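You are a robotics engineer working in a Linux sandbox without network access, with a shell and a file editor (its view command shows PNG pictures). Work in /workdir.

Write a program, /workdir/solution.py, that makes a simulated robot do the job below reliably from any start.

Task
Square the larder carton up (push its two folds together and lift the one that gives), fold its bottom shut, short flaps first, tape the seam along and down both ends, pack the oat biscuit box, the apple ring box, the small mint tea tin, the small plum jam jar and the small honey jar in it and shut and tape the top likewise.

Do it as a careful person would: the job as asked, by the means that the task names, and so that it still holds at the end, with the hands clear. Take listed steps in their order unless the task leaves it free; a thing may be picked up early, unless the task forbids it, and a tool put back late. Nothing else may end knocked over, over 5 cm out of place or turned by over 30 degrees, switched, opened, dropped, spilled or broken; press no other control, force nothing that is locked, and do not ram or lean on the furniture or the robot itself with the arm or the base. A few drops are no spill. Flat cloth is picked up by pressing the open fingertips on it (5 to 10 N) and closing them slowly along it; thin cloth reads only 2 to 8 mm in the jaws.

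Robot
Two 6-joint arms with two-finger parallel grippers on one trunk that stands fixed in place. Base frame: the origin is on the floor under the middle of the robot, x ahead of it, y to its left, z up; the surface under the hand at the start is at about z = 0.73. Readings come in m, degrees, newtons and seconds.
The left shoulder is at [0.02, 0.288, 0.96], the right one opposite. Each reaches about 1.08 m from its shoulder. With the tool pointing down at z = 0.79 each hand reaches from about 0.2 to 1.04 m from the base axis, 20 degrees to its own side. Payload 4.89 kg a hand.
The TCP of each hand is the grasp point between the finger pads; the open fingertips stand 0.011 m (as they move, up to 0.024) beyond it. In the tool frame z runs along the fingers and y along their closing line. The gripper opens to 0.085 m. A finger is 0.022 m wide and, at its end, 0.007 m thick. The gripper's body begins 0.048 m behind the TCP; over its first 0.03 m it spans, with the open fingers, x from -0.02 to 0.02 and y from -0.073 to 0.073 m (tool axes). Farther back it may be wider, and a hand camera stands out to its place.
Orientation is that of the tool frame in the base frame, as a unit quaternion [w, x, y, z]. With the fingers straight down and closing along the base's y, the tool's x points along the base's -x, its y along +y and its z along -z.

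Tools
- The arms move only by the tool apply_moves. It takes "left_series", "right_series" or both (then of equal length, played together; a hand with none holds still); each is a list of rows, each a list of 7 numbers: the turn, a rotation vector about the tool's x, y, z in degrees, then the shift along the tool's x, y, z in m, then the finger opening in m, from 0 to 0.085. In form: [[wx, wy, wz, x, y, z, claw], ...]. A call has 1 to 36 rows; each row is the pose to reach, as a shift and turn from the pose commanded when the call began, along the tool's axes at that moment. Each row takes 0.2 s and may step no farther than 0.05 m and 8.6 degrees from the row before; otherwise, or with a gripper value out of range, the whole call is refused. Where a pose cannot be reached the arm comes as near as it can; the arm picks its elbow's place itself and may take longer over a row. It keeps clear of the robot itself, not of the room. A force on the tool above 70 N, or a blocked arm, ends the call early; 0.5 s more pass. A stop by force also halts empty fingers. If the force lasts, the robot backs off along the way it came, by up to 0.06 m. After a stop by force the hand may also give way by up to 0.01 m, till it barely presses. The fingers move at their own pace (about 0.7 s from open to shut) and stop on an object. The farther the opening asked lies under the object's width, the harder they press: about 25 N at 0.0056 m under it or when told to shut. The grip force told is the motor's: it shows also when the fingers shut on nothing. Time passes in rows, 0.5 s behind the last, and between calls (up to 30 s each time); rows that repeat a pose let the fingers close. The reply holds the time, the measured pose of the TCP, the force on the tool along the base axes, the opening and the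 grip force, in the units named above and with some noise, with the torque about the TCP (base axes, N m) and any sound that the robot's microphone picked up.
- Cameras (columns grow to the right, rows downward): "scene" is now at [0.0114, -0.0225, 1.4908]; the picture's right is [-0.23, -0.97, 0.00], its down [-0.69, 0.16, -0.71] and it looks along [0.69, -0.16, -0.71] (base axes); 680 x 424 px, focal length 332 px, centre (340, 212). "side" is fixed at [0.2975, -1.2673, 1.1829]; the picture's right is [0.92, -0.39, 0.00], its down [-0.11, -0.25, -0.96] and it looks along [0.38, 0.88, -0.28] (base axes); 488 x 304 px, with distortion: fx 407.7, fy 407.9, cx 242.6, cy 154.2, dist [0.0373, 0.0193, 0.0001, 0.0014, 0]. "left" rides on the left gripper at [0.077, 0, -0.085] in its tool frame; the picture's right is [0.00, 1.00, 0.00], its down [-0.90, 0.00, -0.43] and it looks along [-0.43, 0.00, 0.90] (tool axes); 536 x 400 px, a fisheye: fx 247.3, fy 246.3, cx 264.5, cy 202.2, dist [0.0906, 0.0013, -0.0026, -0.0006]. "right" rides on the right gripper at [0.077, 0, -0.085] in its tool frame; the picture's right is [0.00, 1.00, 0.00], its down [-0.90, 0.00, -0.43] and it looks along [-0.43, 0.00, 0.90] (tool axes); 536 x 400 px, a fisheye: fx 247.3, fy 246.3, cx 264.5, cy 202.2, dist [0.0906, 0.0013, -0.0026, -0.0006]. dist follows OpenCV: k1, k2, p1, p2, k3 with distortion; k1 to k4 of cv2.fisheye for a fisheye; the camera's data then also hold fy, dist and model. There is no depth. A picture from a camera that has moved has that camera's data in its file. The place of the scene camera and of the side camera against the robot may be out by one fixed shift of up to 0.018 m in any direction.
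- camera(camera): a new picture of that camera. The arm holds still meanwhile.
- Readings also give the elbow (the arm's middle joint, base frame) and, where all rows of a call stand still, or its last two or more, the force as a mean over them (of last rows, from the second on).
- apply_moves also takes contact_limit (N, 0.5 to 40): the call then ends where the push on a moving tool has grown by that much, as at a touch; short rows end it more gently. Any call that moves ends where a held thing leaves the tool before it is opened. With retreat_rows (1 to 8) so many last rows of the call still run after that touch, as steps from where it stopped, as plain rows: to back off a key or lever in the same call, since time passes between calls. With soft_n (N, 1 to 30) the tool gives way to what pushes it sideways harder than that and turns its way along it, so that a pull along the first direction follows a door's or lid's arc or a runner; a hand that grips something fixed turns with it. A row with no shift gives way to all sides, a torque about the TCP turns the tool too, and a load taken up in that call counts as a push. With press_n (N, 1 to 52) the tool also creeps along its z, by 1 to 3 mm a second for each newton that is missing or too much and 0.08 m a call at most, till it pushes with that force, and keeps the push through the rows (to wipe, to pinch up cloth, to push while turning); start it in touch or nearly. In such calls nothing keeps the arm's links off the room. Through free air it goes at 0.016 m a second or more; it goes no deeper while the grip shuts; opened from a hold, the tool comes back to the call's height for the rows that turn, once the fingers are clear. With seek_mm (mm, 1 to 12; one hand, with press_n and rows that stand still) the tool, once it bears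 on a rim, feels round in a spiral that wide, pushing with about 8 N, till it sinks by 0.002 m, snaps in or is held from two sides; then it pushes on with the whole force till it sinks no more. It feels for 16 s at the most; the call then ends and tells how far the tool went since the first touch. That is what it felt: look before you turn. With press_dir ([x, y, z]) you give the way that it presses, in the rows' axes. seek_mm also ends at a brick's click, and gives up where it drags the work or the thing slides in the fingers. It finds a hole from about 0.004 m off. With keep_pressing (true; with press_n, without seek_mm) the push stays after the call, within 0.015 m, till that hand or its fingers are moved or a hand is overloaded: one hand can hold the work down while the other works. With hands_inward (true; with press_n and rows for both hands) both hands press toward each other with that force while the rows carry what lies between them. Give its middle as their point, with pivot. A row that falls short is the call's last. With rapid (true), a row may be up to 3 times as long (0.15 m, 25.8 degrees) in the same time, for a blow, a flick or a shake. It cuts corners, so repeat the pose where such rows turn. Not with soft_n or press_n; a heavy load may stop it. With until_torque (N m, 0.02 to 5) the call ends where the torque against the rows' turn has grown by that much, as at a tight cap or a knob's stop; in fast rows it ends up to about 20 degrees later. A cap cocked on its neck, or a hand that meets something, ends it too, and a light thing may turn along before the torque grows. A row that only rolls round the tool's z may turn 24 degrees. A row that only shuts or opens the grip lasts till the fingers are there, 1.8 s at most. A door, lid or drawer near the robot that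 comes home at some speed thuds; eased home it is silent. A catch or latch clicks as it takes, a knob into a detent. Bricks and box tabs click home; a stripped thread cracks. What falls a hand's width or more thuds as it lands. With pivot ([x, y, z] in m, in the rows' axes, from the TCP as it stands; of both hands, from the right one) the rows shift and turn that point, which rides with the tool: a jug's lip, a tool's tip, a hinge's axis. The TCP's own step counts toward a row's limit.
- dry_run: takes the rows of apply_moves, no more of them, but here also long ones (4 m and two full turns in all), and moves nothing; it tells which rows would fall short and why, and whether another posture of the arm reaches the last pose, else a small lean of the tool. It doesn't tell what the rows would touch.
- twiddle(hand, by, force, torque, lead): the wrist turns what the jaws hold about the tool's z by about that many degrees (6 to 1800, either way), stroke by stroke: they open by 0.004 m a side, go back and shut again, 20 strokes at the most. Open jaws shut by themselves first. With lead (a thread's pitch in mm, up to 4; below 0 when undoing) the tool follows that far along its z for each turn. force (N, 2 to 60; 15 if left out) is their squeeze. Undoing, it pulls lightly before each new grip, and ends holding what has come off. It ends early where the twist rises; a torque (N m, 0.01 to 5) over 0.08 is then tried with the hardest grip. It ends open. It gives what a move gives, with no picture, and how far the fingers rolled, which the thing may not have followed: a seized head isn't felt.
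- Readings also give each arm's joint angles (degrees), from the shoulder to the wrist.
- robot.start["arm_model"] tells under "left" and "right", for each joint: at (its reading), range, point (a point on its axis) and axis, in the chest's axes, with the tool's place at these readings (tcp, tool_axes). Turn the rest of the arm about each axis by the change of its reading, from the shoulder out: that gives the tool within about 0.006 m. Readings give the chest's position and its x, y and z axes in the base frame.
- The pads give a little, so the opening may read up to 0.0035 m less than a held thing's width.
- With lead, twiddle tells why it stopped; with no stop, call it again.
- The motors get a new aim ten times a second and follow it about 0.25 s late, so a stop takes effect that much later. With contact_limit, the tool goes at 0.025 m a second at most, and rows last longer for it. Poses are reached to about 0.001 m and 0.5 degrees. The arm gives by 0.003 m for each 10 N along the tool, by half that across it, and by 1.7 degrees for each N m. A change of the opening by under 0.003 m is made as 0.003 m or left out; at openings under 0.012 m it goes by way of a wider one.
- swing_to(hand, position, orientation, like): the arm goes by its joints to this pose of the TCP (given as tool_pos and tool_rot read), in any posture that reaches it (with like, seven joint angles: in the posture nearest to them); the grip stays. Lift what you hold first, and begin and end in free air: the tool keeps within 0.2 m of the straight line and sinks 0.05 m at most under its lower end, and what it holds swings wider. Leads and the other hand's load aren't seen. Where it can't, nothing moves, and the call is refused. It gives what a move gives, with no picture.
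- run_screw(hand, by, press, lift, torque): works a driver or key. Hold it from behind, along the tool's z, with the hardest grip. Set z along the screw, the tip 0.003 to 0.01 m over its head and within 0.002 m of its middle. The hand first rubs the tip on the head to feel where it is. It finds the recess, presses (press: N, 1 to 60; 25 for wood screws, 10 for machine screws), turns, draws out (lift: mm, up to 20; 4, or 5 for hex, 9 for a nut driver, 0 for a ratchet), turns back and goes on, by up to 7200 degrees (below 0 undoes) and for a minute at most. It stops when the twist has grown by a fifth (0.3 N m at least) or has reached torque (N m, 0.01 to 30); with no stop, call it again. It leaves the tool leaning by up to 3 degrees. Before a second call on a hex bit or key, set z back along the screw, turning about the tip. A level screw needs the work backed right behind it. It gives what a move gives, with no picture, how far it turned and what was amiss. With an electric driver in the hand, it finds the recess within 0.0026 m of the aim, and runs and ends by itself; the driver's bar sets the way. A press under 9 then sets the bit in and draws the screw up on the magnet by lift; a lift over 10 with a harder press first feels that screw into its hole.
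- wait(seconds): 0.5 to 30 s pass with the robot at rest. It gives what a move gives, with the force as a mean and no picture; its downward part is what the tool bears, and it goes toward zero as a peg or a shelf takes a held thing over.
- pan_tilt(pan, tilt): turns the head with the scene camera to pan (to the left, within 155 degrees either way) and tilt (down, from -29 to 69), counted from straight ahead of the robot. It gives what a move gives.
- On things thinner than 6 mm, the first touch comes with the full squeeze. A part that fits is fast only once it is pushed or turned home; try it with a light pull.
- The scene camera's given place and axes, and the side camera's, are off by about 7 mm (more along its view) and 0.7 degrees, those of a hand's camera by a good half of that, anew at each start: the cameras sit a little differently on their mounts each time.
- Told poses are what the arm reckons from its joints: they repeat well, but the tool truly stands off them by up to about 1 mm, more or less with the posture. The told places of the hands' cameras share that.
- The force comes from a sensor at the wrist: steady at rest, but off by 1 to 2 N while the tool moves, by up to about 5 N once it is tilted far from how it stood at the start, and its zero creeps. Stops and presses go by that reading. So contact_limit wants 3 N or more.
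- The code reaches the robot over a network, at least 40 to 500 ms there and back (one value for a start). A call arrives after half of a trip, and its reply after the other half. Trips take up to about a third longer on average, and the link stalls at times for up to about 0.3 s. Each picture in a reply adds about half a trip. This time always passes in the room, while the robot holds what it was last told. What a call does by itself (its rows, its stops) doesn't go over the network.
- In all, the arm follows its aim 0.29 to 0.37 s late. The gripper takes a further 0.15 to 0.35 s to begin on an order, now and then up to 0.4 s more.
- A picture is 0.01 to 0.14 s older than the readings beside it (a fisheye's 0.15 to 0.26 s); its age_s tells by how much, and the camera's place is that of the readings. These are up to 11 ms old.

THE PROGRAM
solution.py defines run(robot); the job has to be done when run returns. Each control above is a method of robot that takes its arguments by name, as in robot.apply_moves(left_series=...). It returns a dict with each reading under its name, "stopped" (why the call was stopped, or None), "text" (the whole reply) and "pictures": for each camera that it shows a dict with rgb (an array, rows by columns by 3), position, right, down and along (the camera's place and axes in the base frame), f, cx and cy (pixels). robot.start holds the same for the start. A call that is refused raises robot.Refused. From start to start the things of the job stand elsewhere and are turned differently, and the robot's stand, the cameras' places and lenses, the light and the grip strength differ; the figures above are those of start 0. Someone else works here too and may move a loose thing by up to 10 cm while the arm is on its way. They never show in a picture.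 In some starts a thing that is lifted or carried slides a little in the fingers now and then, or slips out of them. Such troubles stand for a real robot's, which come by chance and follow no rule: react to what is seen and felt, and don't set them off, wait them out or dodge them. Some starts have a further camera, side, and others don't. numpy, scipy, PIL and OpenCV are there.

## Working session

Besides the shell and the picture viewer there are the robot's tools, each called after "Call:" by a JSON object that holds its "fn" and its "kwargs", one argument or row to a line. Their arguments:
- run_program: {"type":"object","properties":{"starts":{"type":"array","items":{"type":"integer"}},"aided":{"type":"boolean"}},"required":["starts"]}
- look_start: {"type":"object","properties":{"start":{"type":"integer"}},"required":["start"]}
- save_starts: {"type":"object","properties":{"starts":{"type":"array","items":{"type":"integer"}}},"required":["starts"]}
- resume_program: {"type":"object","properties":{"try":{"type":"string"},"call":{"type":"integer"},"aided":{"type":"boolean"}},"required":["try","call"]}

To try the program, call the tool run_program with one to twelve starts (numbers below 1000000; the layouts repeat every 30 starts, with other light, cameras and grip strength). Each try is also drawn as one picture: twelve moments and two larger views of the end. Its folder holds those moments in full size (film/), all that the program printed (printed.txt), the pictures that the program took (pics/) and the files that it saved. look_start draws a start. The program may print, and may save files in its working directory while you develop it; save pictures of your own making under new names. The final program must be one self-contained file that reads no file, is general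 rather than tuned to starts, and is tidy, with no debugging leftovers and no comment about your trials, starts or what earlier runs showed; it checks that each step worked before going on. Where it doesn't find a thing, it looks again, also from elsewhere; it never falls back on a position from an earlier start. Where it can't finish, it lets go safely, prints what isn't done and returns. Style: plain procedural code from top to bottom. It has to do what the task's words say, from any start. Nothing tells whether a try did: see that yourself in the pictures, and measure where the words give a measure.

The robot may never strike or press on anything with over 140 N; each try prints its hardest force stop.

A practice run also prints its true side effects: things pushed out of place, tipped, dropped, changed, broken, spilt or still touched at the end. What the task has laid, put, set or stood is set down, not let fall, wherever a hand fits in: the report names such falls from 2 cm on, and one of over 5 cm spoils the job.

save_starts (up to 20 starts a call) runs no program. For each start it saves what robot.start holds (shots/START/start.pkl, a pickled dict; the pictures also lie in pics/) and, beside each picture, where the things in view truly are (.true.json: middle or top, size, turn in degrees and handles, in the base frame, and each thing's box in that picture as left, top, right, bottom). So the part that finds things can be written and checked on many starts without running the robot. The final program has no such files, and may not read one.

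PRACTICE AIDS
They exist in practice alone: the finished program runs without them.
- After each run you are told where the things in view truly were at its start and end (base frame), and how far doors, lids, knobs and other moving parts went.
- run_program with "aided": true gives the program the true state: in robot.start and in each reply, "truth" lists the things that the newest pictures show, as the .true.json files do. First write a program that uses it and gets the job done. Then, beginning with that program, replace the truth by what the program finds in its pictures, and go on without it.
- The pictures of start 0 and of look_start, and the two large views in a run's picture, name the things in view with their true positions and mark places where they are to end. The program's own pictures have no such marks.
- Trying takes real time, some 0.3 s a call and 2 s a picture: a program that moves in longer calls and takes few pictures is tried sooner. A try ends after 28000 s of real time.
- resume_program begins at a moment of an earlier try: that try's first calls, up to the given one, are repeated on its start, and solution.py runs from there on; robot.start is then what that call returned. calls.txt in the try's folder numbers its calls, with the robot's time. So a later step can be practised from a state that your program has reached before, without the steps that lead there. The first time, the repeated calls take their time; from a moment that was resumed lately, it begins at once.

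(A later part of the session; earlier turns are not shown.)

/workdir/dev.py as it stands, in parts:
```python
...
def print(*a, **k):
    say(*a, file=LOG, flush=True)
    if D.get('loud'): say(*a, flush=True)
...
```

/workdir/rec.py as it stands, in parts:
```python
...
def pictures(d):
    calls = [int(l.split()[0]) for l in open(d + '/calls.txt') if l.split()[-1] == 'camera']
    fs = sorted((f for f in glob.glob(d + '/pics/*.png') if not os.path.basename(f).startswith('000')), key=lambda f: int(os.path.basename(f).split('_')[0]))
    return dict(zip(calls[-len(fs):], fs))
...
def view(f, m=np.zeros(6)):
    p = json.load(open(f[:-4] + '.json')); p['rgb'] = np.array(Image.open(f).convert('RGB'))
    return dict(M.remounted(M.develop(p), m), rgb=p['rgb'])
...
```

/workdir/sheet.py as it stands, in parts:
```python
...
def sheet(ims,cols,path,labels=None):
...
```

```bash
cd /workdir; cat src/e_tape.py
```

```text
# ---------------------------------------------------------------- taping

def tool_in_gun(slant):
    return frame([sin(slant), 0, -cos(slant)], X)


def find_gun(body=GUN):
    guess = STATE['gun']
    for swivel in (20, -80, 150, 35):
        view = look('right', placed([0, 0, corners_of(body)[:, 2].max()], guess), 0.266, swivel)
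        pose, score = search(view, body, guess, 0.12, 180, 0.006)
        note('gun', pose, score, view=view, body=body)
        if score > 0.55 and np.linalg.norm(pose[:2] - guess[:2]) < 0.05:
            STATE['gun'] = pose
            return pose
        guess = pose if score > 0.55 else find_on_table('tape gun', body, 0, 180, 0.86, 0.55 if body is GUN else 0.35)
    raise Failed('the tape gun is not to be seen')


def gun_lift(pose, slant, grip, pulls):
    """The nearest place to this pose where the arm can tip the gun up on its nose and lift it, and the aims for that.

    The nose is drawn toward the table's edge only as far as the reach needs.
    """
    home = level(BASE['right'] - placed(grip, pose))

    def way(place, draw):
        start, aims = placed(grip, place), []
        for angle in np.linspace(0, GUN_TIP, 21):
            gun = rot(UP, place[2]) @ rot(Y, angle)
            aims.append((start - (gun @ (GUN_NOSE - grip))[2] * UP + home * draw * (angle / GUN_TIP) ** 1.5, gun @ tool_in_gun(slant), 0.0))
        away = aims[-1][0] - placed([0, 0, 0], STATE['carton'])
        return aims + [shifted(aims[-1], 0.03 * UP + 0.015 * home + max(0, 0.3 - np.hypot(*away[:2])) * level(away))]

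    for pull, twist in sorted(product(pulls, range(-16, 17, 4)), key=lambda change: change[0] / 0.03 + abs(change[1]) / 16):
        place = pose + [*pull * home[:2], twist]
        for draw in np.arange(-0.08, 0.25, 0.02):
            aims = way(place, draw)
            if reaches('right', *aims):
                return place, aims
    raise Failed('the tape gun\'s place is out of reach')


def swivel_between(first, second):
    return np.degrees(np.arctan2(second[1, 1], second[0, 1]) - np.arctan2(first[1, 1], first[0, 1])) % 360


def swivel_to(axes):
    """Turn the right hand about the upright to about these axes, the way round that its wrist allows."""
    position, now, opening = STATE['right']
    ahead = swivel_between(now, axes)

    def way(angle):
        return [(position, rot(UP, part) @ now, opening) for part in np.linspace(0, angle, 30)]
    move('right', *way(first_in_reach('right', sorted((ahead, ahead - 360), key=abs), way)))


def backed(aim):
    return shifted(aim, 0.02 * UP - 0.065 * aim[1][:, 2])


def grip_gun(point, axes, width=0.021):
    grasp = point, axes, width + 0.029
    travel('right', backed(grasp), 0.95)
    if move('right', shifted(grasp, -0.04 * grasp[1][:, 2]), grasp, step=0.005, hold=2, touch=10):
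        raise Failed('the fingers met something on the way to the tape gun')
    found = set_jaws('right', 0)
    note('gun grip', found, force('right'))
    if abs(found - width) > 0.006:
        set_jaws('right', grasp[2])
        raise Failed('the tape gun is not in the jaws')
    STATE['put down'] = {'right': partial(release_gun, grasp[2])}


def release_gun(opening=0.05):
    STATE['put down'] = {}
    set_jaws('right', opening)
    move('right', backed(STATE['right']), step=0.02)


def lay_gun_flat(near):
    """Pinch the raised nose of a gun that stands on its rim, draw it near and tip it over, knob up."""
    pose = find_gun(GUN_ON_RIM)
    pose[2] %= 360
    nose, edge = on_rim(ROLLER), -0.025 * Y
    ranked = []
    for pitch, camera, yaw in product(range(25, 140, 10), (Y, -Y), (pose[2], 160, 180, 200)):
        fingers = -cos(pitch) * X - sin(pitch) * UP
        goal = placed(0.1 * Y, [*near, yaw], yaw)
        stations = [(passed, np.eye(3)) for passed in np.linspace(pose, goal, 12)] + [(goal, rot(X, tilt)) for tilt in range(10, 56, 5)]
        aims = [(placed(edge + tilt @ (nose - edge), passed), rot(UP, passed[2]) @ tilt @ frame(fingers, np.cross(fingers, camera)), 0.0)
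                for passed, tilt in stations]
        before, after = backed(aims[0]), backed(aims[-1])
        if reaches('right', before, *aims, after):
            gap = min(room('right', (*aim[:2], OPEN), None) for aim in (before, *aims[1:], after))
            ranked.append((min(gap, 0.02) - 1e-4 * abs(yaw - pose[2]), gap, aims))
    _, gap, aims = max(ranked, key=lambda way: way[0], default=(0, 0, None))
    if gap < 0.003:
        raise Failed('the tape gun stands out of reach')
    note('rim', pose, gap, aims[0][1][:, 2], aims[-1][0])
    grip_gun(*aims[0][:2], 0.055)
    move('right', *aims, step=0.008, turn=3, hold=2)
    release_gun(OPEN)
    STATE['gun'] = np.append(near, 180)


def draw_gun_near(pose, near):
    """Pinch the knob in the middle of the gun's roll, and slide the gun by it."""
    knob, shift = placed(GUN_KNOB, pose), np.append(near - pose[:2], 0)
    out = level(knob - BASE['right'])

    def way(choice):
        lean, bearing = choice
        axes = frame(sin(lean) * rot(UP, bearing) @ out - cos(lean) * UP, UP)
        return [(tip_at(point, axes, 0.026, (-0.011, 0))[0], axes, 0.044) for point in (knob + 0.015 * UP, knob, knob + shift)]
    travel('right', way(first_in_reach('right', product(range(30, 66, 5), (0, 15, -15)), way))[0], 0.95)
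    nudge('right', -0.022 * UP, step=0.002, touch=4)
    nudge('right', 0.001 * UP)
    if set_jaws('right', 0) > 0.015:
        nudge('right', shift, step=0.01, hold=2)
        STATE['gun'] = pose + shift
    release_gun()


def slide_gun_back():
    """Draw a fallen gun near, turn it as it first lay and slide it to its place, with a new grip where the reach ends."""
    place = gun_lift(STATE['gun place'], GUN_SLANT, GUN_GRIP, (0.01, 0.02, 0.03))[0]
    out = place[:2] - BASE['right'][:2]
    near = place[:2] - max(0, np.linalg.norm(out) - 0.85) * unit(out)

    def way(poses, slant):
        grip, tool = GUN_GRIP + [0.0005 * min(slant, 0), 0, 0.007], tool_in_gun(slant) @ rot(UP, 180 * (slant < 0))
        return [(placed(grip, passed, TABLE + GUN_MIDDLE), rot(UP, passed[2]) @ tool, 0.0) for passed in poses]

    for _ in range(5):
        try:
            pose = find_gun()
        except Failed:
            lay_gun_flat(near)
            continue
        yaw = pose[2] + (place[2] - pose[2] + 180) % 360 - 180
        stops = [pose, [*near, pose[2]], [*near, yaw], [*place[:2], yaw]]
        path = np.vstack([np.linspace(first, last, 12) for first, last in zip(stops, stops[1:])])
        ways = (way(path[:count], slant) for count in (36, 24, 20, 16, 12) for slant in (0, -1, 15, -15, 30, -30, 42, -42))
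        aims = next((aims for aims in ways if reaches('right', backed(aims[0]), *aims, backed(aims[-1]))), None)
        if aims is None:
            draw_gun_near(pose, near)
            continue
        grip_gun(*aims[0][:2])
        move('right', *aims, step=0.01, turn=5, hold=2)
        release_gun()
        STATE['gun'] = path[len(aims) - 1]
        if len(aims) == len(path):
            STATE['gun offset'] = STATE.pop('gun place') - place
            return
    raise Failed('the tape gun cannot be brought back to its place')


def take_gun():
    pose = find_gun()
    way = gun_lift(pose, GUN_SLANT, GUN_GRIP, [0])[1]
    grip_gun(placed(GUN_GRIP, pose, TABLE + GUN_MIDDLE), way[0][1])
    STATE['gun place'] = pose + STATE['gun offset']
    STATE['put down'], STATE['gun grip'] = {'right': return_gun}, (GUN_SLANT, GUN_GRIP)
    move('right', *way, step=0.02, hold=2)


def gun_in_hand():
    """Whether the roll is seen in the hand. From it follow the tool's slant against the gun and the gripped point."""
    view = snap('right')
    position, axes, _ = read_aim('right')

    def roll(v):
        gun = axes @ tool_in_gun(v[0]).T
        return {layer: [position + (parts[0] - GUN_MIDDLE * UP - v[1:]) @ gun.T - TABLE * UP] for layer, parts in GUN.items()}
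    fit = np.append(*STATE['gun grip'])
    for gap in (16, 6, 2):
        fit = polish(lambda v: agreement(view, roll(v), np.zeros(3), gap), fit, gap * A([0.2, 4e-4, 2e-4, 4e-4]))
    seen = agreement(view, roll(fit), np.zeros(3)) > 0.5
    note('in hand', fit[0], fit[1:] * 1000, agreement(view, roll(fit), np.zeros(3)), view=view, pose=np.zeros(3), body=roll(fit))
    if seen:
        STATE['gun grip'] = fit[0], fit[1:]
    return seen


def return_gun():
    gun_in_hand()
    place, way = gun_lift(STATE['gun place'], *STATE['gun grip'], (0, 0.01, 0.02, 0.03))
    (position, axes, _), (now, held, _) = way[-1], STATE['right']
    move('right', raised('right', (position, held, 0.0), now[2]), (position, rot(UP, swivel_between(axes, held)) @ axes, 0.0), step=0.03)
    swivel_to(axes)
    move('right', *way[::-1], step=0.02, hold=1)
    note('gun down', force('right'), place - STATE['gun place'])
    STATE['gun'], STATE['gun offset'] = place, STATE.pop('gun place') - place
    release_gun()


def hold_flaps(pose, end):
    """Press both long flaps shut with the left hand's fingers, which follow the flaps inward."""
    ex = axes_of(pose)[0]

    def holder(lean, angle, up=0.0):
        point = placed([-0.07, 0, LONG_CREASE + 0.051 * cos(angle) + CARD * sin(angle) + up], pose, MIDDLE[end])
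        opening = 2 * (HALF_Y - 0.051 * sin(angle) + CARD * cos(angle))
        return tip_at(point, frame(sin(lean) * ex - cos(lean) * UP, -UP), opening, (0.011, 0))

    lean = first_in_reach('left', range(40, 60, 3), lambda a: [holder(a, 45, 0.045), holder(a, 90)])
    travel('left', holder(lean, 45, 0.045))
    unloaded = force('left')
    move('left', *[holder(lean, angle, -0.004 * (angle - 45) / 45) for angle in range(45, 91, 3)], step=0.01)
    move('left', holder(lean, 90, -0.012), step=0.003, hold=2)
    press_down(unloaded, 18, 'long flaps held')


def hold_beside_seam(pose, end):
    """Move the left hand off the seam, onto the carton's far edge, leaning out of the gun's way."""
    def holder(choice, up):
        lean, x, bearing = choice
        point = placed([x, 0.062, LONG_CREASE + CARD + up], pose, MIDDLE[end])
        toward = rot(UP, pose[2] - bearing) @ X
        axes = frame(sin(lean) * toward - cos(lean) * UP, np.cross(UP, toward))
        return tip_at(point, axes, 0, (0, -0.007 * np.sign(axes[2, 1])))

    choice = first_in_reach('left', product((48, 56, 64), (-0.055, -0.075, -0.095), range(50, 15, -4)), lambda c: [holder(c, 0.02), holder(c, 0)])
    nudge('left', 0.02 * UP, step=0.005)
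    move('left', holder(choice, 0.02), step=0.02, hold=2)
    unloaded = force('left')
    move('left', holder(choice, -0.01), step=0.004, hold=2)
    press_down(unloaded, 20, 'carton held')


def slit(view, pose, end, xs, ys):
    """How strongly the dark line of an untaped seam shows at these places on the carton's top."""
    points = placed(box(xs, ys, [LONG_CREASE + CARD]), pose, MIDDLE[end]).reshape(len(xs), len(ys), 3)
    right, seam, left = (sample(view, 'bright', points + aside * axes_of(pose)[1]) for aside in (-0.004, 0, 0.004))
    return np.nan_to_num(np.clip(np.minimum(left, right) - seam, 0, 1))


def seam_offset(pose, end, tape_web):
    """How far the seam lies to the side of the gun's tape, as the left hand's camera sees them."""
    view = snap('left')
    shifts = np.arange(-0.024, 0.024, 0.0005)
    dark = slit(view, pose, end, np.arange(-0.1, 0.03, 0.003), shifts).mean(0)
    tape = agreement(view, tape_web, np.zeros(3), 2, shifts=shifts[:, None, None] * axes_of(pose)[1])
    note('seam', shifts[dark.argmax()], dark.max(), 'tape', shifts[tape.argmax()], tape.max(), view=view, body=tape_web, pose=np.zeros(3))
    return shifts[dark.argmax()] - shifts[tape.argmax()] if dark.max() > 0.25 and tape.max() > 0.25 else 0


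def roller(x, z, facing, lean, push, gap=0.0):
    """The aim that presses the gun's roller on a point of the seam's path. It allows for the give of arm and grip.

    The point lies x along the seam and z over it, on a face turned up from the far end wall by facing.
    """
    (pose, end), (slant, grip) = STATE['taping'], STATE['gun grip']
    ex, ey = axes_of(pose)
    normal, back = cos(facing) * ex + sin(facing) * UP, sin(facing) * ex - cos(facing) * UP
    nose = sin(lean) * ex - cos(lean) * UP
    gun = np.column_stack([nose, np.cross(-ey, nose), -ey])
    lever = gun @ (ROLLER - grip)
    load = push * (normal + 0.25 * back)
    swing = unit(np.cross(ey, lever))
    give = 0.0004 * (load - 4.5 * UP) + 0.0018 * np.dot(load - 1.9 * UP, swing) * swing
    centre = placed([x, 0, LONG_CREASE + CARD + z], pose, MIDDLE[end]) + (ROLLER_RADIUS + gap) * normal
    return centre + STATE['path shift'] - give - lever, gun @ tool_in_gun(slant), 0.0


def hover(*station):
    STATE['station'] = station
    move('right', roller(*station, 0, 0.012), step=0.015, hold=2)
    STATE['unloaded'] = force('right')


def roll(*stations):
    STATE['station'], STATE['heard'] = stations[-1][:4], ''
    if move('right', *[roller(*station) for station in stations], step=0.004, turn=4, hold=2, touch=20):
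        raise Failed('the tape gun is caught on the carton')
    note('roll', stations[-1], (force('right') - STATE['unloaded']) @ rot(UP, STATE['taping'][0][2]), STATE['reply']['right_width'], STATE['path shift'] @ rot(UP, STATE['taping'][0][2]) * 1000)


def settle(x, z, facing, lean, push):
    """Press the roller on one point, and shift the whole path until the push there is as planned."""
    normal = cos(facing) * axes_of(STATE['taping'][0])[0] + sin(facing) * UP
    give = np.dot(roller(x, z, facing, lean, 0)[0] - roller(x, z, facing, lean, 1)[0], normal)
    for _ in range(5):
        roll((x, z, facing, lean, push))
        excess = np.dot(force('right') - STATE['unloaded'], normal) - push
        STATE['path shift'] = STATE['path shift'] + np.clip(excess * give, -0.005, 0.005) * normal
        if abs(excess) < 2:
            return
    raise Failed('the carton is not felt under the roller')


def lift_off():
    x, z, facing, lean = STATE['station']
    move('right', roller(x, z, facing, lean, 0, 0.03), step=0.008)
    move('right', roller(x, 0.07, facing, 15, 0, 0.035), step=0.02)


def tab_laid(end, wall):
    """Whether tape has been heard to come off the roll on this end wall."""
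    if 'rip' in STATE['heard']:
        STATE['tabs'].add((end, wall))
    return (end, wall) in STATE['tabs']


def lay_strip(pose, end):
    """Roll one strip up the far end wall, along the seam and down the near end wall, and cut it."""
    ex, ey = axes_of(pose)
    edge = HALF_X + CARD
    STATE['path shift'] = STATE['path shift'] - 0.04 * ey
    hover(0.095, 0, 90, 28)
    settle(0.095, 0, 90, 28, 7)
    nudge('right', 0.02 * UP, step=0.01)
    STATE['path shift'] = STATE['path shift'] + 0.04 * ey - 0.001 * UP
    lean = first_in_reach('right', (-20, -10, 0), lambda a: [roller(edge, z, 0, a, 0, 0.02) for z in (0.02, -TAB)])
    move('right', roller(edge, 0.02, 0, lean, 0, 0.015), step=0.02)
    for aside in (0, 0.007, -0.014):
        STATE['path shift'] = STATE['path shift'] + aside * ey
        hover(edge, -TAB, 0, lean)
        settle(edge, -TAB, 0, lean, 5)
        roll((edge, -TAB, 0, lean, 8), (edge, 0.035 - TAB, 0, lean, 8))
        if tab_laid(end, 'far'):
            break
        nudge('right', 0.02 * ex, step=0.01)
    else:
        raise Failed('the tape does not take')
    roll(*[(edge, 0, facing, lean + (10 - lean) * facing / 90, 7.5) for facing in range(0, 91, 15)])
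    for x, lean in ((0.1, 19), (0.07, 30), (0.02, 30)):
        settle(x, 0, 90, lean, 9)
    roll((0.02, 0, 90, 30, 6))
    hold_beside_seam(pose, end)
    for x, lean in ((0.02, 30), (-0.035, 42), (-0.09, 55)):
        settle(x, 0, 90, lean, 8.5)
    roll((-edge, 0, 90, 60, 7.5), (-edge - 0.015, 0, 90, 62, 5))
    STATE['path shift'] = STATE['path shift'] - 0.004 * ex
    roll((-edge, -0.014, 180, 62, 0, 0.004), (-edge, -0.017, 180, 62, 3))
    settle(-edge, -0.017, 180, 62, 6.5)
    roll((-edge, -TAB, 180, 62, 8))
    tab_laid(end, 'near')
    for lean in (50, 42, 34):
        roll((-edge, -TAB, 180, lean, 6))
        if 'snap' in STATE['heard']:
            break


def tape_seam(pose, end):
    STATE['taping'], STATE['path shift'] = (pose, end), np.zeros(3)
    over, hanging, _ = roller(HALF_X, 0, 90, 0, 0, 0.04)
    swivel_to(hanging)
    move('right', raised('right', (STATE['right'][0], hanging, 0.0), over[2]), step=0.02, hold=2)
    if not gun_in_hand():
        raise Failed('the tape gun is not seen in the hand')
    slant, grip = STATE['gun grip']
    move('right', *[roller(HALF_X, 0, 90, 0, 0, gap) for gap in (0.045, 0.015)], step=0.03, hold=2)
    position, axes, _ = read_aim('right')
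    web = [position + (part - grip) @ (axes @ tool_in_gun(slant).T).T - TABLE * UP for part in TAPE_WEB]
    STATE['path shift'] = seam_offset(pose, end, {'tape': web}) * axes_of(pose)[1]
    try:
        lay_strip(pose, end)
    finally:
        if STATE['put down']:
            lift_off()
    nudge('left', 0.03 * UP, step=0.01)


def check_tape(end):
    pose = find_carton(partial(standing_carton, end, 0, 90, 90, 90, 90))[0]
    view = snap('right')
    bare = slit(view, pose, end, np.arange(-0.099, 0.1, 0.002), np.arange(-0.01, 0.01, 0.0005)).reshape(10, 10, -1).mean(1).max()
    band = sample(view, 'orange', placed(box(np.arange(-0.1, 0.1, 0.02), [0, 0.04], [LONG_CREASE + CARD]), pose, MIDDLE[end]))
    note('taped', bare, np.max(band[::2] - band[1::2]))
    if bare > 0.3 or not np.any(band[::2] - band[1::2] > 0.2):
        raise Failed('the seam is not taped all along')
    if (end, 'near') not in STATE['tabs']:
        raise Failed('the tape does not go down the near end')


def tape(end):
    if 'gun place' in STATE:
        slide_gun_back()
        if (end, 'near') in STATE['tabs']:
            return check_tape(end)
    pose = find_carton(partial(standing_carton, end, 0, 86, 86), (46, 46), (90, 90))[0]
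    park('right')
    hold_flaps(pose, end)
    pose = find_carton(partial(standing_carton, end, 0, 90, 90, 90, 90))[0]
    take_gun()
    checkpoint('gun in hand', pose=pose)
    tape_seam(pose, end)
    return_gun()
    park('left')
    check_tape(end)
```

```bash
cd /workdir; cat rec.py; echo ------; cat fake.py; echo -----; cat fakeall.sh; echo ----; cat exp_from.py; echo ----; cat ed.py; cat sheet.py; cat build.sh strip.py
```

```text
"""Offline access to the pictures and log of a run."""
import glob, json, os, re, numpy as np
from PIL import Image
import main as M
A = np.array
def pictures(d):
    calls = [int(l.split()[0]) for l in open(d + '/calls.txt') if l.split()[-1] == 'camera']
    fs = sorted((f for f in glob.glob(d + '/pics/*.png') if not os.path.basename(f).startswith('000')), key=lambda f: int(os.path.basename(f).split('_')[0]))
    return dict(zip(calls[-len(fs):], fs))
def nums(s): return A([float(x) for x in re.findall(r'-?\d+\.?\d*(?:e-?\d+)?', s)])
def mount(d):
    for l in open(d + '/log.txt'):
        if 'calibration' in l: v = nums(l.split('calibration:')[1]); m = np.append(v[3:6] / 1000, v[6:9])
    return m
def view(f, m=np.zeros(6)):
    p = json.load(open(f[:-4] + '.json')); p['rgb'] = np.array(Image.open(f).convert('RGB'))
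    return dict(M.remounted(M.develop(p), m), rgb=p['rgb'])
def entries(d, tag):
    L = open(d + '/log.txt').read().split('\n'); step = ''
    for i, l in enumerate(L):
        if l.startswith('=='): step = l[3:].split(' (')[0] if 'gun in hand' not in l else step
        m = re.match(r' +#(\d+) \d+s ' + tag + r': (.*)', l)
        if m: yield int(m.group(1)), step, m.group(2), L[i + 1]
def survey(d):
    """Redo the survey from a run's pictures; gives STATE's parts."""
    import pickle
    P = [f for _, f in sorted(pictures(d).items())]
    class R:
        i = 0
        def camera(self, camera):
            f = P[R.i]; R.i += 1; assert camera in f, (camera, f)
            p = json.load(open(f[:-4] + '.json')); p['rgb'] = np.array(Image.open(f).convert('RGB')); return {'pictures': {camera: p}}
        def pan_tilt(self, **k): pass
    M.STATE.update({'robot': R(), 'goods': {}, 'scene shift': np.zeros(3), 'mount': {c: np.zeros(6) for c in ('scene', 'left', 'right')}})
    park, look = M.park, M.look
    M.park = lambda *a: None; M.look = lambda h, *a: M.snap(h)
    try: M.survey()
    finally: M.park, M.look = park, look
    return {k: v for k, v in M.STATE.items() if k != 'robot'}
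------
"""Offline: play the whole job on nominal poses, report reach and clearance."""
import sys, re, pickle, types, traceback, numpy as np
from tru import load
from data import norm
src = open('main.py').read()
src = re.sub(r"raise Failed\((?!f?'the [^\n]*(cannot reach|out of reach))", "(", src).replace("> highest +", "> 1 + highest +").replace("nudge(hand, -0.035 * UP, step=0.002", "nudge(hand, -0.048 * UP, step=0.002").replace("eased = squeeze + ", "eased = squeeze + 0 * ").replace("excess = np.dot(", "excess = 0 * np.dot(0 * normal, normal) * np.dot(").replace("normal) - push\n", "normal)\n").replace("if 'snap' in STATE['heard']:", "if lean == 42:")
M = types.ModuleType('M'); exec(compile(src, 'main.py', 'exec'), M.__dict__)
from numpy import array as A
S = M.STATE; UP = M.UP
C, L = pickle.load(open('coarse.pkl', 'rb')), pickle.load(open('leaf.pkl', 'rb'))
LIM = A([[-170, 170], [-95, 112], [8, 164], [-66, 273], [8, 170], [-175, 175]])
W = {}
import os; OFF = A(eval(os.environ.get('OFF', '0,0,0')), float)
def spheres(hand, aim):
    q = M.joints_for(hand, *aim[:2]); side = np.sign(M.BASE[hand][1]); z = aim[1][:, 2]
    out, across = M.rot(UP, -side * q[0]).T[:2]; ac = -side * across
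    el = M.BASE[hand] + 0.425 * (M.sin(q[1]) * out + M.cos(q[1]) * UP)
    w1 = el + 0.392 * (M.sin(q[1] + q[2]) * out + M.cos(q[1] + q[2]) * UP)
    w2 = w1 + 0.134 * ac; w3 = aim[0] - 0.242 * z; link = (w3 - w2) / 0.1
    seg = lambda a, b, n, r, nm: [(p, r, nm) for p in np.linspace(a, b, n)]
    P = seg(el, w1, 10, 0.062, 'fore') + seg(w1 - 0.015 * ac, w2, 5, 0.041, 'w1') + seg(w2 - 0.02 * link, w3, 4, 0.041, 'w2') + seg(w3 - 0.02 * z, aim[0] - 0.135 * z, 5, 0.04, 'w3')
    h = aim[2] / 2
    for nm, pts in (('tip', M.box([-.011, .011], [-h - .007, h + .007], [0.011 if h > .035 else 0.02])), ('joint', M.box([-.012, .012], [-h - .031, h + .031], [-.028])),
                    ('knuckle', M.box([-.018, .018], [-.068, 0, .068], [-.076])), ('cam', M.box([.068, .1], [-.018, .018], [-.085, -.115])), ('back', M.box([-.057], [-.018, .018], [-.085, -.12]))):
        P += [(p, 0, nm) for p in aim[0] + pts @ aim[1].T]
    return A([p for p, _, _ in P]), A([r for _, r, _ in P]), [n for _, _, n in P]
def boxdist(P, c, R, half):
    d = np.abs((P - c) @ R) - half
    return np.linalg.norm(np.maximum(d, 0), axis=1) + np.minimum(d.max(1), 0)
def flag(key, val):
    key = (W['step'],) + key
    if key not in W['out'] or val < W['out'][key][0]: W['out'][key] = (val, W['line'])
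def check(hands):
    sp = {}
    for h in ('left', 'right'):
        q = M.joints_for(h, *S[h][:2])
        if q is None: flag((h, 'FAR'), -1); return
        m = np.minimum(q - LIM[:, 0], LIM[:, 1] - q)
        if h in hands:
            if m.min() < 1: flag((h, f'LIMIT{m.argmin()}'), m.min() / 1000)
            if h in W['q'] and np.abs(q - W['q'][h]).max() > 40: flag((h, f'JUMP{np.abs(q - W["q"][h]).argmax()}'), -1)
        W['q'][h] = q
        sp[h] = spheres(h, S[h])
    for h in hands:
        P, r, nm = sp[h]; tips = A([n in ('tip',) for n in nm]); fingers = A([n in ('tip', 'joint') for n in nm])
        obs = {'table': np.where(M.distance_to(W['table']['top'], P) < r + 0.02, P[:, 2] - 0.73 + tips * 0.1 + 0.005, 1)}
        lp = L[W['k']]
        obs['leaf'] = boxdist(P, M.placed([0, 0.0725, 0.13], lp), M.rot(UP, lp[2]) @ M.rot(M.X, -29), A([0.212, 0.003, 0.15]))
        for n, t in W['goods'].items():
            p, st, half = t['pose'], t['stand'], t['size'] / 2
            obs[n.split()[0]] = boxdist(P, M.placed([0, 0, st + half[2]], p), M.rot(UP, p[2]), half) + (0.1 * fingers if W['step'].startswith('pack') else 0)
        if not (W['step'].startswith('tape') and h == 'right'):
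            g = S['gun']; Rg = M.rot(UP, g[2]); Q = P - M.placed([0.036, 0.008, 0], g)
            obs['gun'] = np.minimum.reduce([np.hypot(np.maximum(np.hypot(Q[:, 0], Q[:, 1]) - 0.054, 0), np.maximum(Q[:, 2] - 0.058, 0)), boxdist(P, M.placed([-0.09, -0.017, 0.029], g), Rg, A([0.063, 0.011, 0.02])), boxdist(P, M.placed([0.115, -0.04, 0.029], g), Rg, A([0.04, 0.022, 0.029]))])
        if W['step'].startswith(('tape', 'fold')) or W['step'].startswith('pack'):
            c = S['carton']; top = 0.18 if 'bottom' in W['step'] or 'pack' in W['step'] else 0.108
            d = boxdist(P, M.placed([0, 0, top / 2], c), M.rot(UP, c[2]), A([0.113, 0.078, top / 2])) + 0.1 * tips
            obs['carton'] = d + 0.1 * fingers * ('fold' in W['step'])
            if 'pack' in W['step']:
                obs['carton'] = np.minimum.reduce([boxdist(P, M.placed([sx * 0.1117, sy * 0.0767, 0.09], c), M.rot(UP, c[2]), A([0.0017 if sx else 0.11, 0.0017 if sy else 0.075, 0.0895])) for sx, sy in ((1, 0), (-1, 0), (0, 1), (0, -1))])
        o = 'left' if h == 'right' else 'right'
        obs['arm'] = (np.linalg.norm(P[:, None] - sp[o][0], axis=2) - sp[o][1]).min(1) - 0.01
        for n, d in obs.items():
            d = d - r
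            if d.min() < W['tol']: flag((h, nm[d.argmin()], n), d.min())
def play(way, step=0.04, turn=8.0, hold=0, touch=None, **kw):
    st = traceback.extract_stack(); W['line'] = next(f'{f.name}:{f.lineno}' for f in st[::-1][1:] if f.name not in ('move', 'nudge', 'travel', 'set_jaws', 'park')) + ('T' if any(f.name == 'travel' for f in st) else '')
    rows = M.rows_along(way, step, turn)
    W['time'] += 0.2 * (len(rows) + hold) + 0.8
    if touch and step <= 0.002: rows = rows[:max(1, len(rows) // 2)]
    for i, row in enumerate(rows):
        S.update(row)
        if step > 0.01 or i % 3 == 0 or i == len(rows) - 1: check(list(row))
    for h in way[0]: S['reply'][h + '_width'] = S[h][2]
    S['heard'] += 'rip snap' if abs(W.get('lean', 0)) < 99 else ''
    return bool(touch and step <= 0.002)
M.play = play
M.force = lambda h: np.zeros(3)
M.snap = lambda c: W['view']
M.read_aim = lambda h: S[h]
M.search = lambda view, body, guess, *a: (A(guess, float), 1.0)
M.polish = lambda f, start, steps: A(start, float)
M.gun_in_hand = lambda: True
M.seam_offset = lambda *a: 0
M.check_tape = lambda end: M.find_carton(M.partial(M.standing_carton, end, 0, 90, 90, 90, 90))
M.press_down = lambda *a: np.zeros(3)
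def fit_carton(view, shape, angles):
    n = W.setdefault('folds', {}).get(W['step'], 0)
    want = [(0, 0, 0, 0, 0), (0, 66, 66, 0, 0), (0, 86, 86, 46, 46)][min(n, 2)] if len(angles) == 5 else angles
    return (1.0 if tuple(want) == tuple(angles) else 0.9), np.append(S['carton'], angles)
M.fit_carton = fit_carton
for nm in ('fold_short_flaps', 'fold_long_flaps'):
    def wrap(*a, f=getattr(M, nm)):
        W['folds'][W['step']] = W['folds'].get(W['step'], 0) + 1
        f(*a)
    setattr(M, nm, wrap)
tm0 = M.table_map
def table_map(view):
    t = tm0(view)
    if W.get('step', '').startswith('pack'):
        f = C[W['k']][0]; l = (t['grid'] - [*f[:2], 0]) @ M.rot(UP, f[2])
        t['bare'] = t['bare'] | ((np.abs(l[..., 0] - 0.074) < 0.21) & (np.abs(l[..., 1]) < 0.15) & t['top'])
        c = S['carton']
        for share in np.linspace(0, 0.18 / 0.76, 8):
            l = (t['grid'] + share * (view['eye'] - t['grid']) - [*c[:2], 0]) @ M.rot(UP, c[2])
            t['bare'] &= ~((np.abs(l[..., 0]) < 0.116) & (np.abs(l[..., 1]) < 0.082))
    return t
M.table_map = table_map
M.calibrate0 = M.calibrate
M.find_goods = lambda view, names, near: {n: W['goods'][n] for n in names if n in W['goods']}
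M.blotted = lambda view, points: view
M.match = lambda view, thing, *a: thing
pick0, let_go0 = M.pick, M.let_go
def pick(hand, thing, grip):
    W['goods'].pop(thing['name'], None); W['log'].append(f"{thing['name'][:3]}:{hand[0]}{grip}")
    return pick0(hand, thing, grip)
M.pick = pick
M.close_on = lambda hand, thing, yaw: M.set_jaws(hand, M.width_of(thing, yaw)) > 0
mv0 = M.move_to_bare_table
def mv(thing, table, least, holds):
    ok = mv0(thing, table, least, holds)
    if ok: W['goods'][thing['name']] = S['goods'][thing['name']]
    return ok
M.move_to_bare_table = mv
def job(k, tol=0.008, only=None):
    s, T = load(k); W.update(k=k, folds={}, out={}, q={}, step='survey', tol=tol, time=0, log=[])
    W['view'] = M.develop(norm(s['pictures']['scene'])); W['table'] = M.table_map(W['view'])
    W['goods'] = {w['name']: dict(w, pose=A([*t['centre'][:2], t['yaw'] * (w['turn'] > 0)]), stand=0.01, score=1, coloured=True) for w in M.UPRIGHT for m, t in T.items() if m.endswith(w['name']) and 'goal' not in m}
    S.clear(); S.update({'put down': {}, 'heard': '', 'tabs': set(), 'push': 43, 'shoves': [], 'goods': {}, 'gun offset': np.zeros(3), 'robot': None, 'reply': dict(s), 'laden': [], 'scene shift': np.zeros(3), 'mount': {c: np.zeros(6) for c in ('scene', 'left', 'right')}})
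    for h in M.BASE:
        w, x, y, z = s[h + '_tool_rot']; S[h] = A(s[h + '_tool_pos']), M.Rotation.from_quat([x, y, z, w]).as_matrix(), 0.085
    S['gun'] = C[k][1]; S['knocks'] = []
    M.find_on_table = lambda name, *a: (M.park('left', 'right'), C[k][0] if 'carton' in name else C[k][1])[1]
    M.agreement = lambda *a: 1.0
    errs = []
    import time; t0 = time.process_time()
    for name, step in M.STEPS:
        W['step'] = name
        try:
            step()
            if name.startswith('stand'): S['carton'] = S['carton'] + OFF
        except M.Failed as e:
            errs.append(f'{name}: {e} @' + ' '.join(f'{f.name}:{f.lineno}' for f in traceback.extract_tb(e.__traceback__)[2:-1]))
            if name.startswith('stand'): S['carton'] = S['work']
    print(f"--- {k} work {S['work'].round(2)} t={W['time']:.0f} cpu={time.process_time() - t0:.0f}", len(W['log']), *[l for l in W['log'] if '0.008' in l or '0.006' in l or '0.012' in l or re.search(r', -?20, ', l) or re.search(r', -?4[08], ', l)])
    for e in errs: print('    !!', e)
    for key, (v, line) in W['out'].items():
        if not (key[0].startswith('pack') and key[-1] == 'carton' and v > -0.0025) and not errs and key[0] != 'tape the top': print('      ', *key, f'{v * 1000:.0f}', line)
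if __name__ == '__main__':
    for k in map(int, sys.argv[1:]) if sys.argv[1:] else range(30): job(k)
-----
#!/bin/sh
seq 0 29 | xargs -P 2 -n 3 python3 fake.py > /tmp/fake.txt 2>&1
python3 - <<'E'
import re
t=open('/tmp/fake.txt').read()
b=sorted(re.split(r'(?m)^(?=--- )',t)[1:], key=lambda x:int(x.split()[1]))
print(re.sub(r' +',' ',''.join(x if x.count('\n')>1 else x.replace('\n',' ') for x in b).replace('-45. ','').replace('work ',''))[:7000])
E
----
"""Go on from a moment of a try of the final program."""
import sys
sys.path.insert(0, '/workdir')
import dev, rec, main as M
from main import *
RUN, STEP, UNTIL = '081_start157', 'pack the oat biscuit box', 'pack the mint tea tin'
EXTRA = {'carton': A([0.875, -0.304, -50.]), 'knocks': ['oat']}

def run(robot):
    S = rec.survey('/workdir/runs/' + RUN)
    dev.start(robot)
    STATE.update({**S, **EXTRA})
    dev.D['k'] = [name for name, _ in M.STEPS].index(STEP)
    M.back_off()
    dev.steps(UNTIL)
----
def edit(path, *pairs):
    path = '/workdir/src/' + path + '.py' if '.' not in path else path
    s = open(path).read()
    for a, b in pairs:
        assert s.count(a) == 1, (path, s.count(a), a)
        s = s.replace(a, b)
    open(path, 'w').write(s)
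def between(path, first, last, new):
    path = '/workdir/src/' + path + '.py' if '.' not in path else path
    s = open(path).read()
    assert s.count(first) == 1, (path, s.count(first), first)
    i = s.index(first); j = s.index(last, i + 1) if last else len(s)
    open(path, 'w').write(s[:i] + new + s[j:])
import pickle,sys,numpy as np
from PIL import Image,ImageDraw
def sheet(ims,cols,path,labels=None):
    w=max(i.width for i in ims);h=max(i.height for i in ims)
    rows=(len(ims)+cols-1)//cols
    S=Image.new('RGB',(w*cols,h*rows))
    for k,i in enumerate(ims):
        S.paste(i,((k%cols)*w,(k//cols)*h))
        if labels:
            d=ImageDraw.Draw(S); d.rectangle(((k%cols)*w,(k//cols)*h,(k%cols)*w+6*len(str(labels[k]))+6,(k//cols)*h+12),fill=(0,0,0)); d.text(((k%cols)*w+3,(k//cols)*h+1),str(labels[k]),fill=(255,255,0))
    S.save(path)
#!/bin/sh
cat /workdir/src/*.py > /workdir/main.py
"""main.py without the development hooks -> final.py"""
import re
s = open('/workdir/main.py').read()
s = s[:s.index('\n\ndef note(')]
s = re.sub(r'(?m)^ *(note|checkpoint)\(.*\n', '', s)
open('/workdir/final.py', 'w').write(s)
compile(s, 'final.py', 'exec')
```

```bash
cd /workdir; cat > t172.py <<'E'
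import rec, main as M, numpy as np, cv2, glob, json
from PIL import Image
from sheet import sheet
M.note=lambda *a,**k:print(*a)
P=rec.pictures('runs/085_start172')
ims=[];lab=[]
for c,f in list(P.items())[:4]:
    v=rec.view(f)
    rgb=np.log(cv2.GaussianBlur(v['rgb'].astype(np.float32),(0,0),0.7)+4)
    red,blue,light=rgb[...,0]-rgb[...,1],rgb[...,2]-rgb[...,1],rgb[...,1]
    green = (red < 0.02) & (red > -0.3) & (blue < -0.12) & (blue > -0.45) & (light > 3.6)
    print(c,f,green.sum(),[np.median(l[green]) for l in (red,blue,light)])
    ims+=[Image.fromarray(v['rgb']).resize((402,300)),Image.fromarray((green*255).astype(np.uint8)).convert('RGB').resize((402,300)),Image.fromarray((v['card']*255).astype(np.uint8)).convert('RGB').resize((402,300))]
sheet(ims,3,'/tmp/v.png')
E
python t172.py
```

```text
3 runs/085_start172/pics/004_scene.png 18969 [np.float32(-0.10183525), np.float32(-0.30312967), np.float32(5.0049825)]
5 runs/085_start172/pics/007_right.png 46522 [np.float32(-0.022413015), np.float32(-0.19269085), np.float32(5.19038)]
7 runs/085_start172/pics/010_right.png 49126 [np.float32(-0.020647049), np.float32(-0.20651317), np.float32(5.0742903)]
10 runs/085_start172/pics/014_right.png 62022 [np.float32(-0.018712282), np.float32(-0.19934773), np.float32(5.1531115)]
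```

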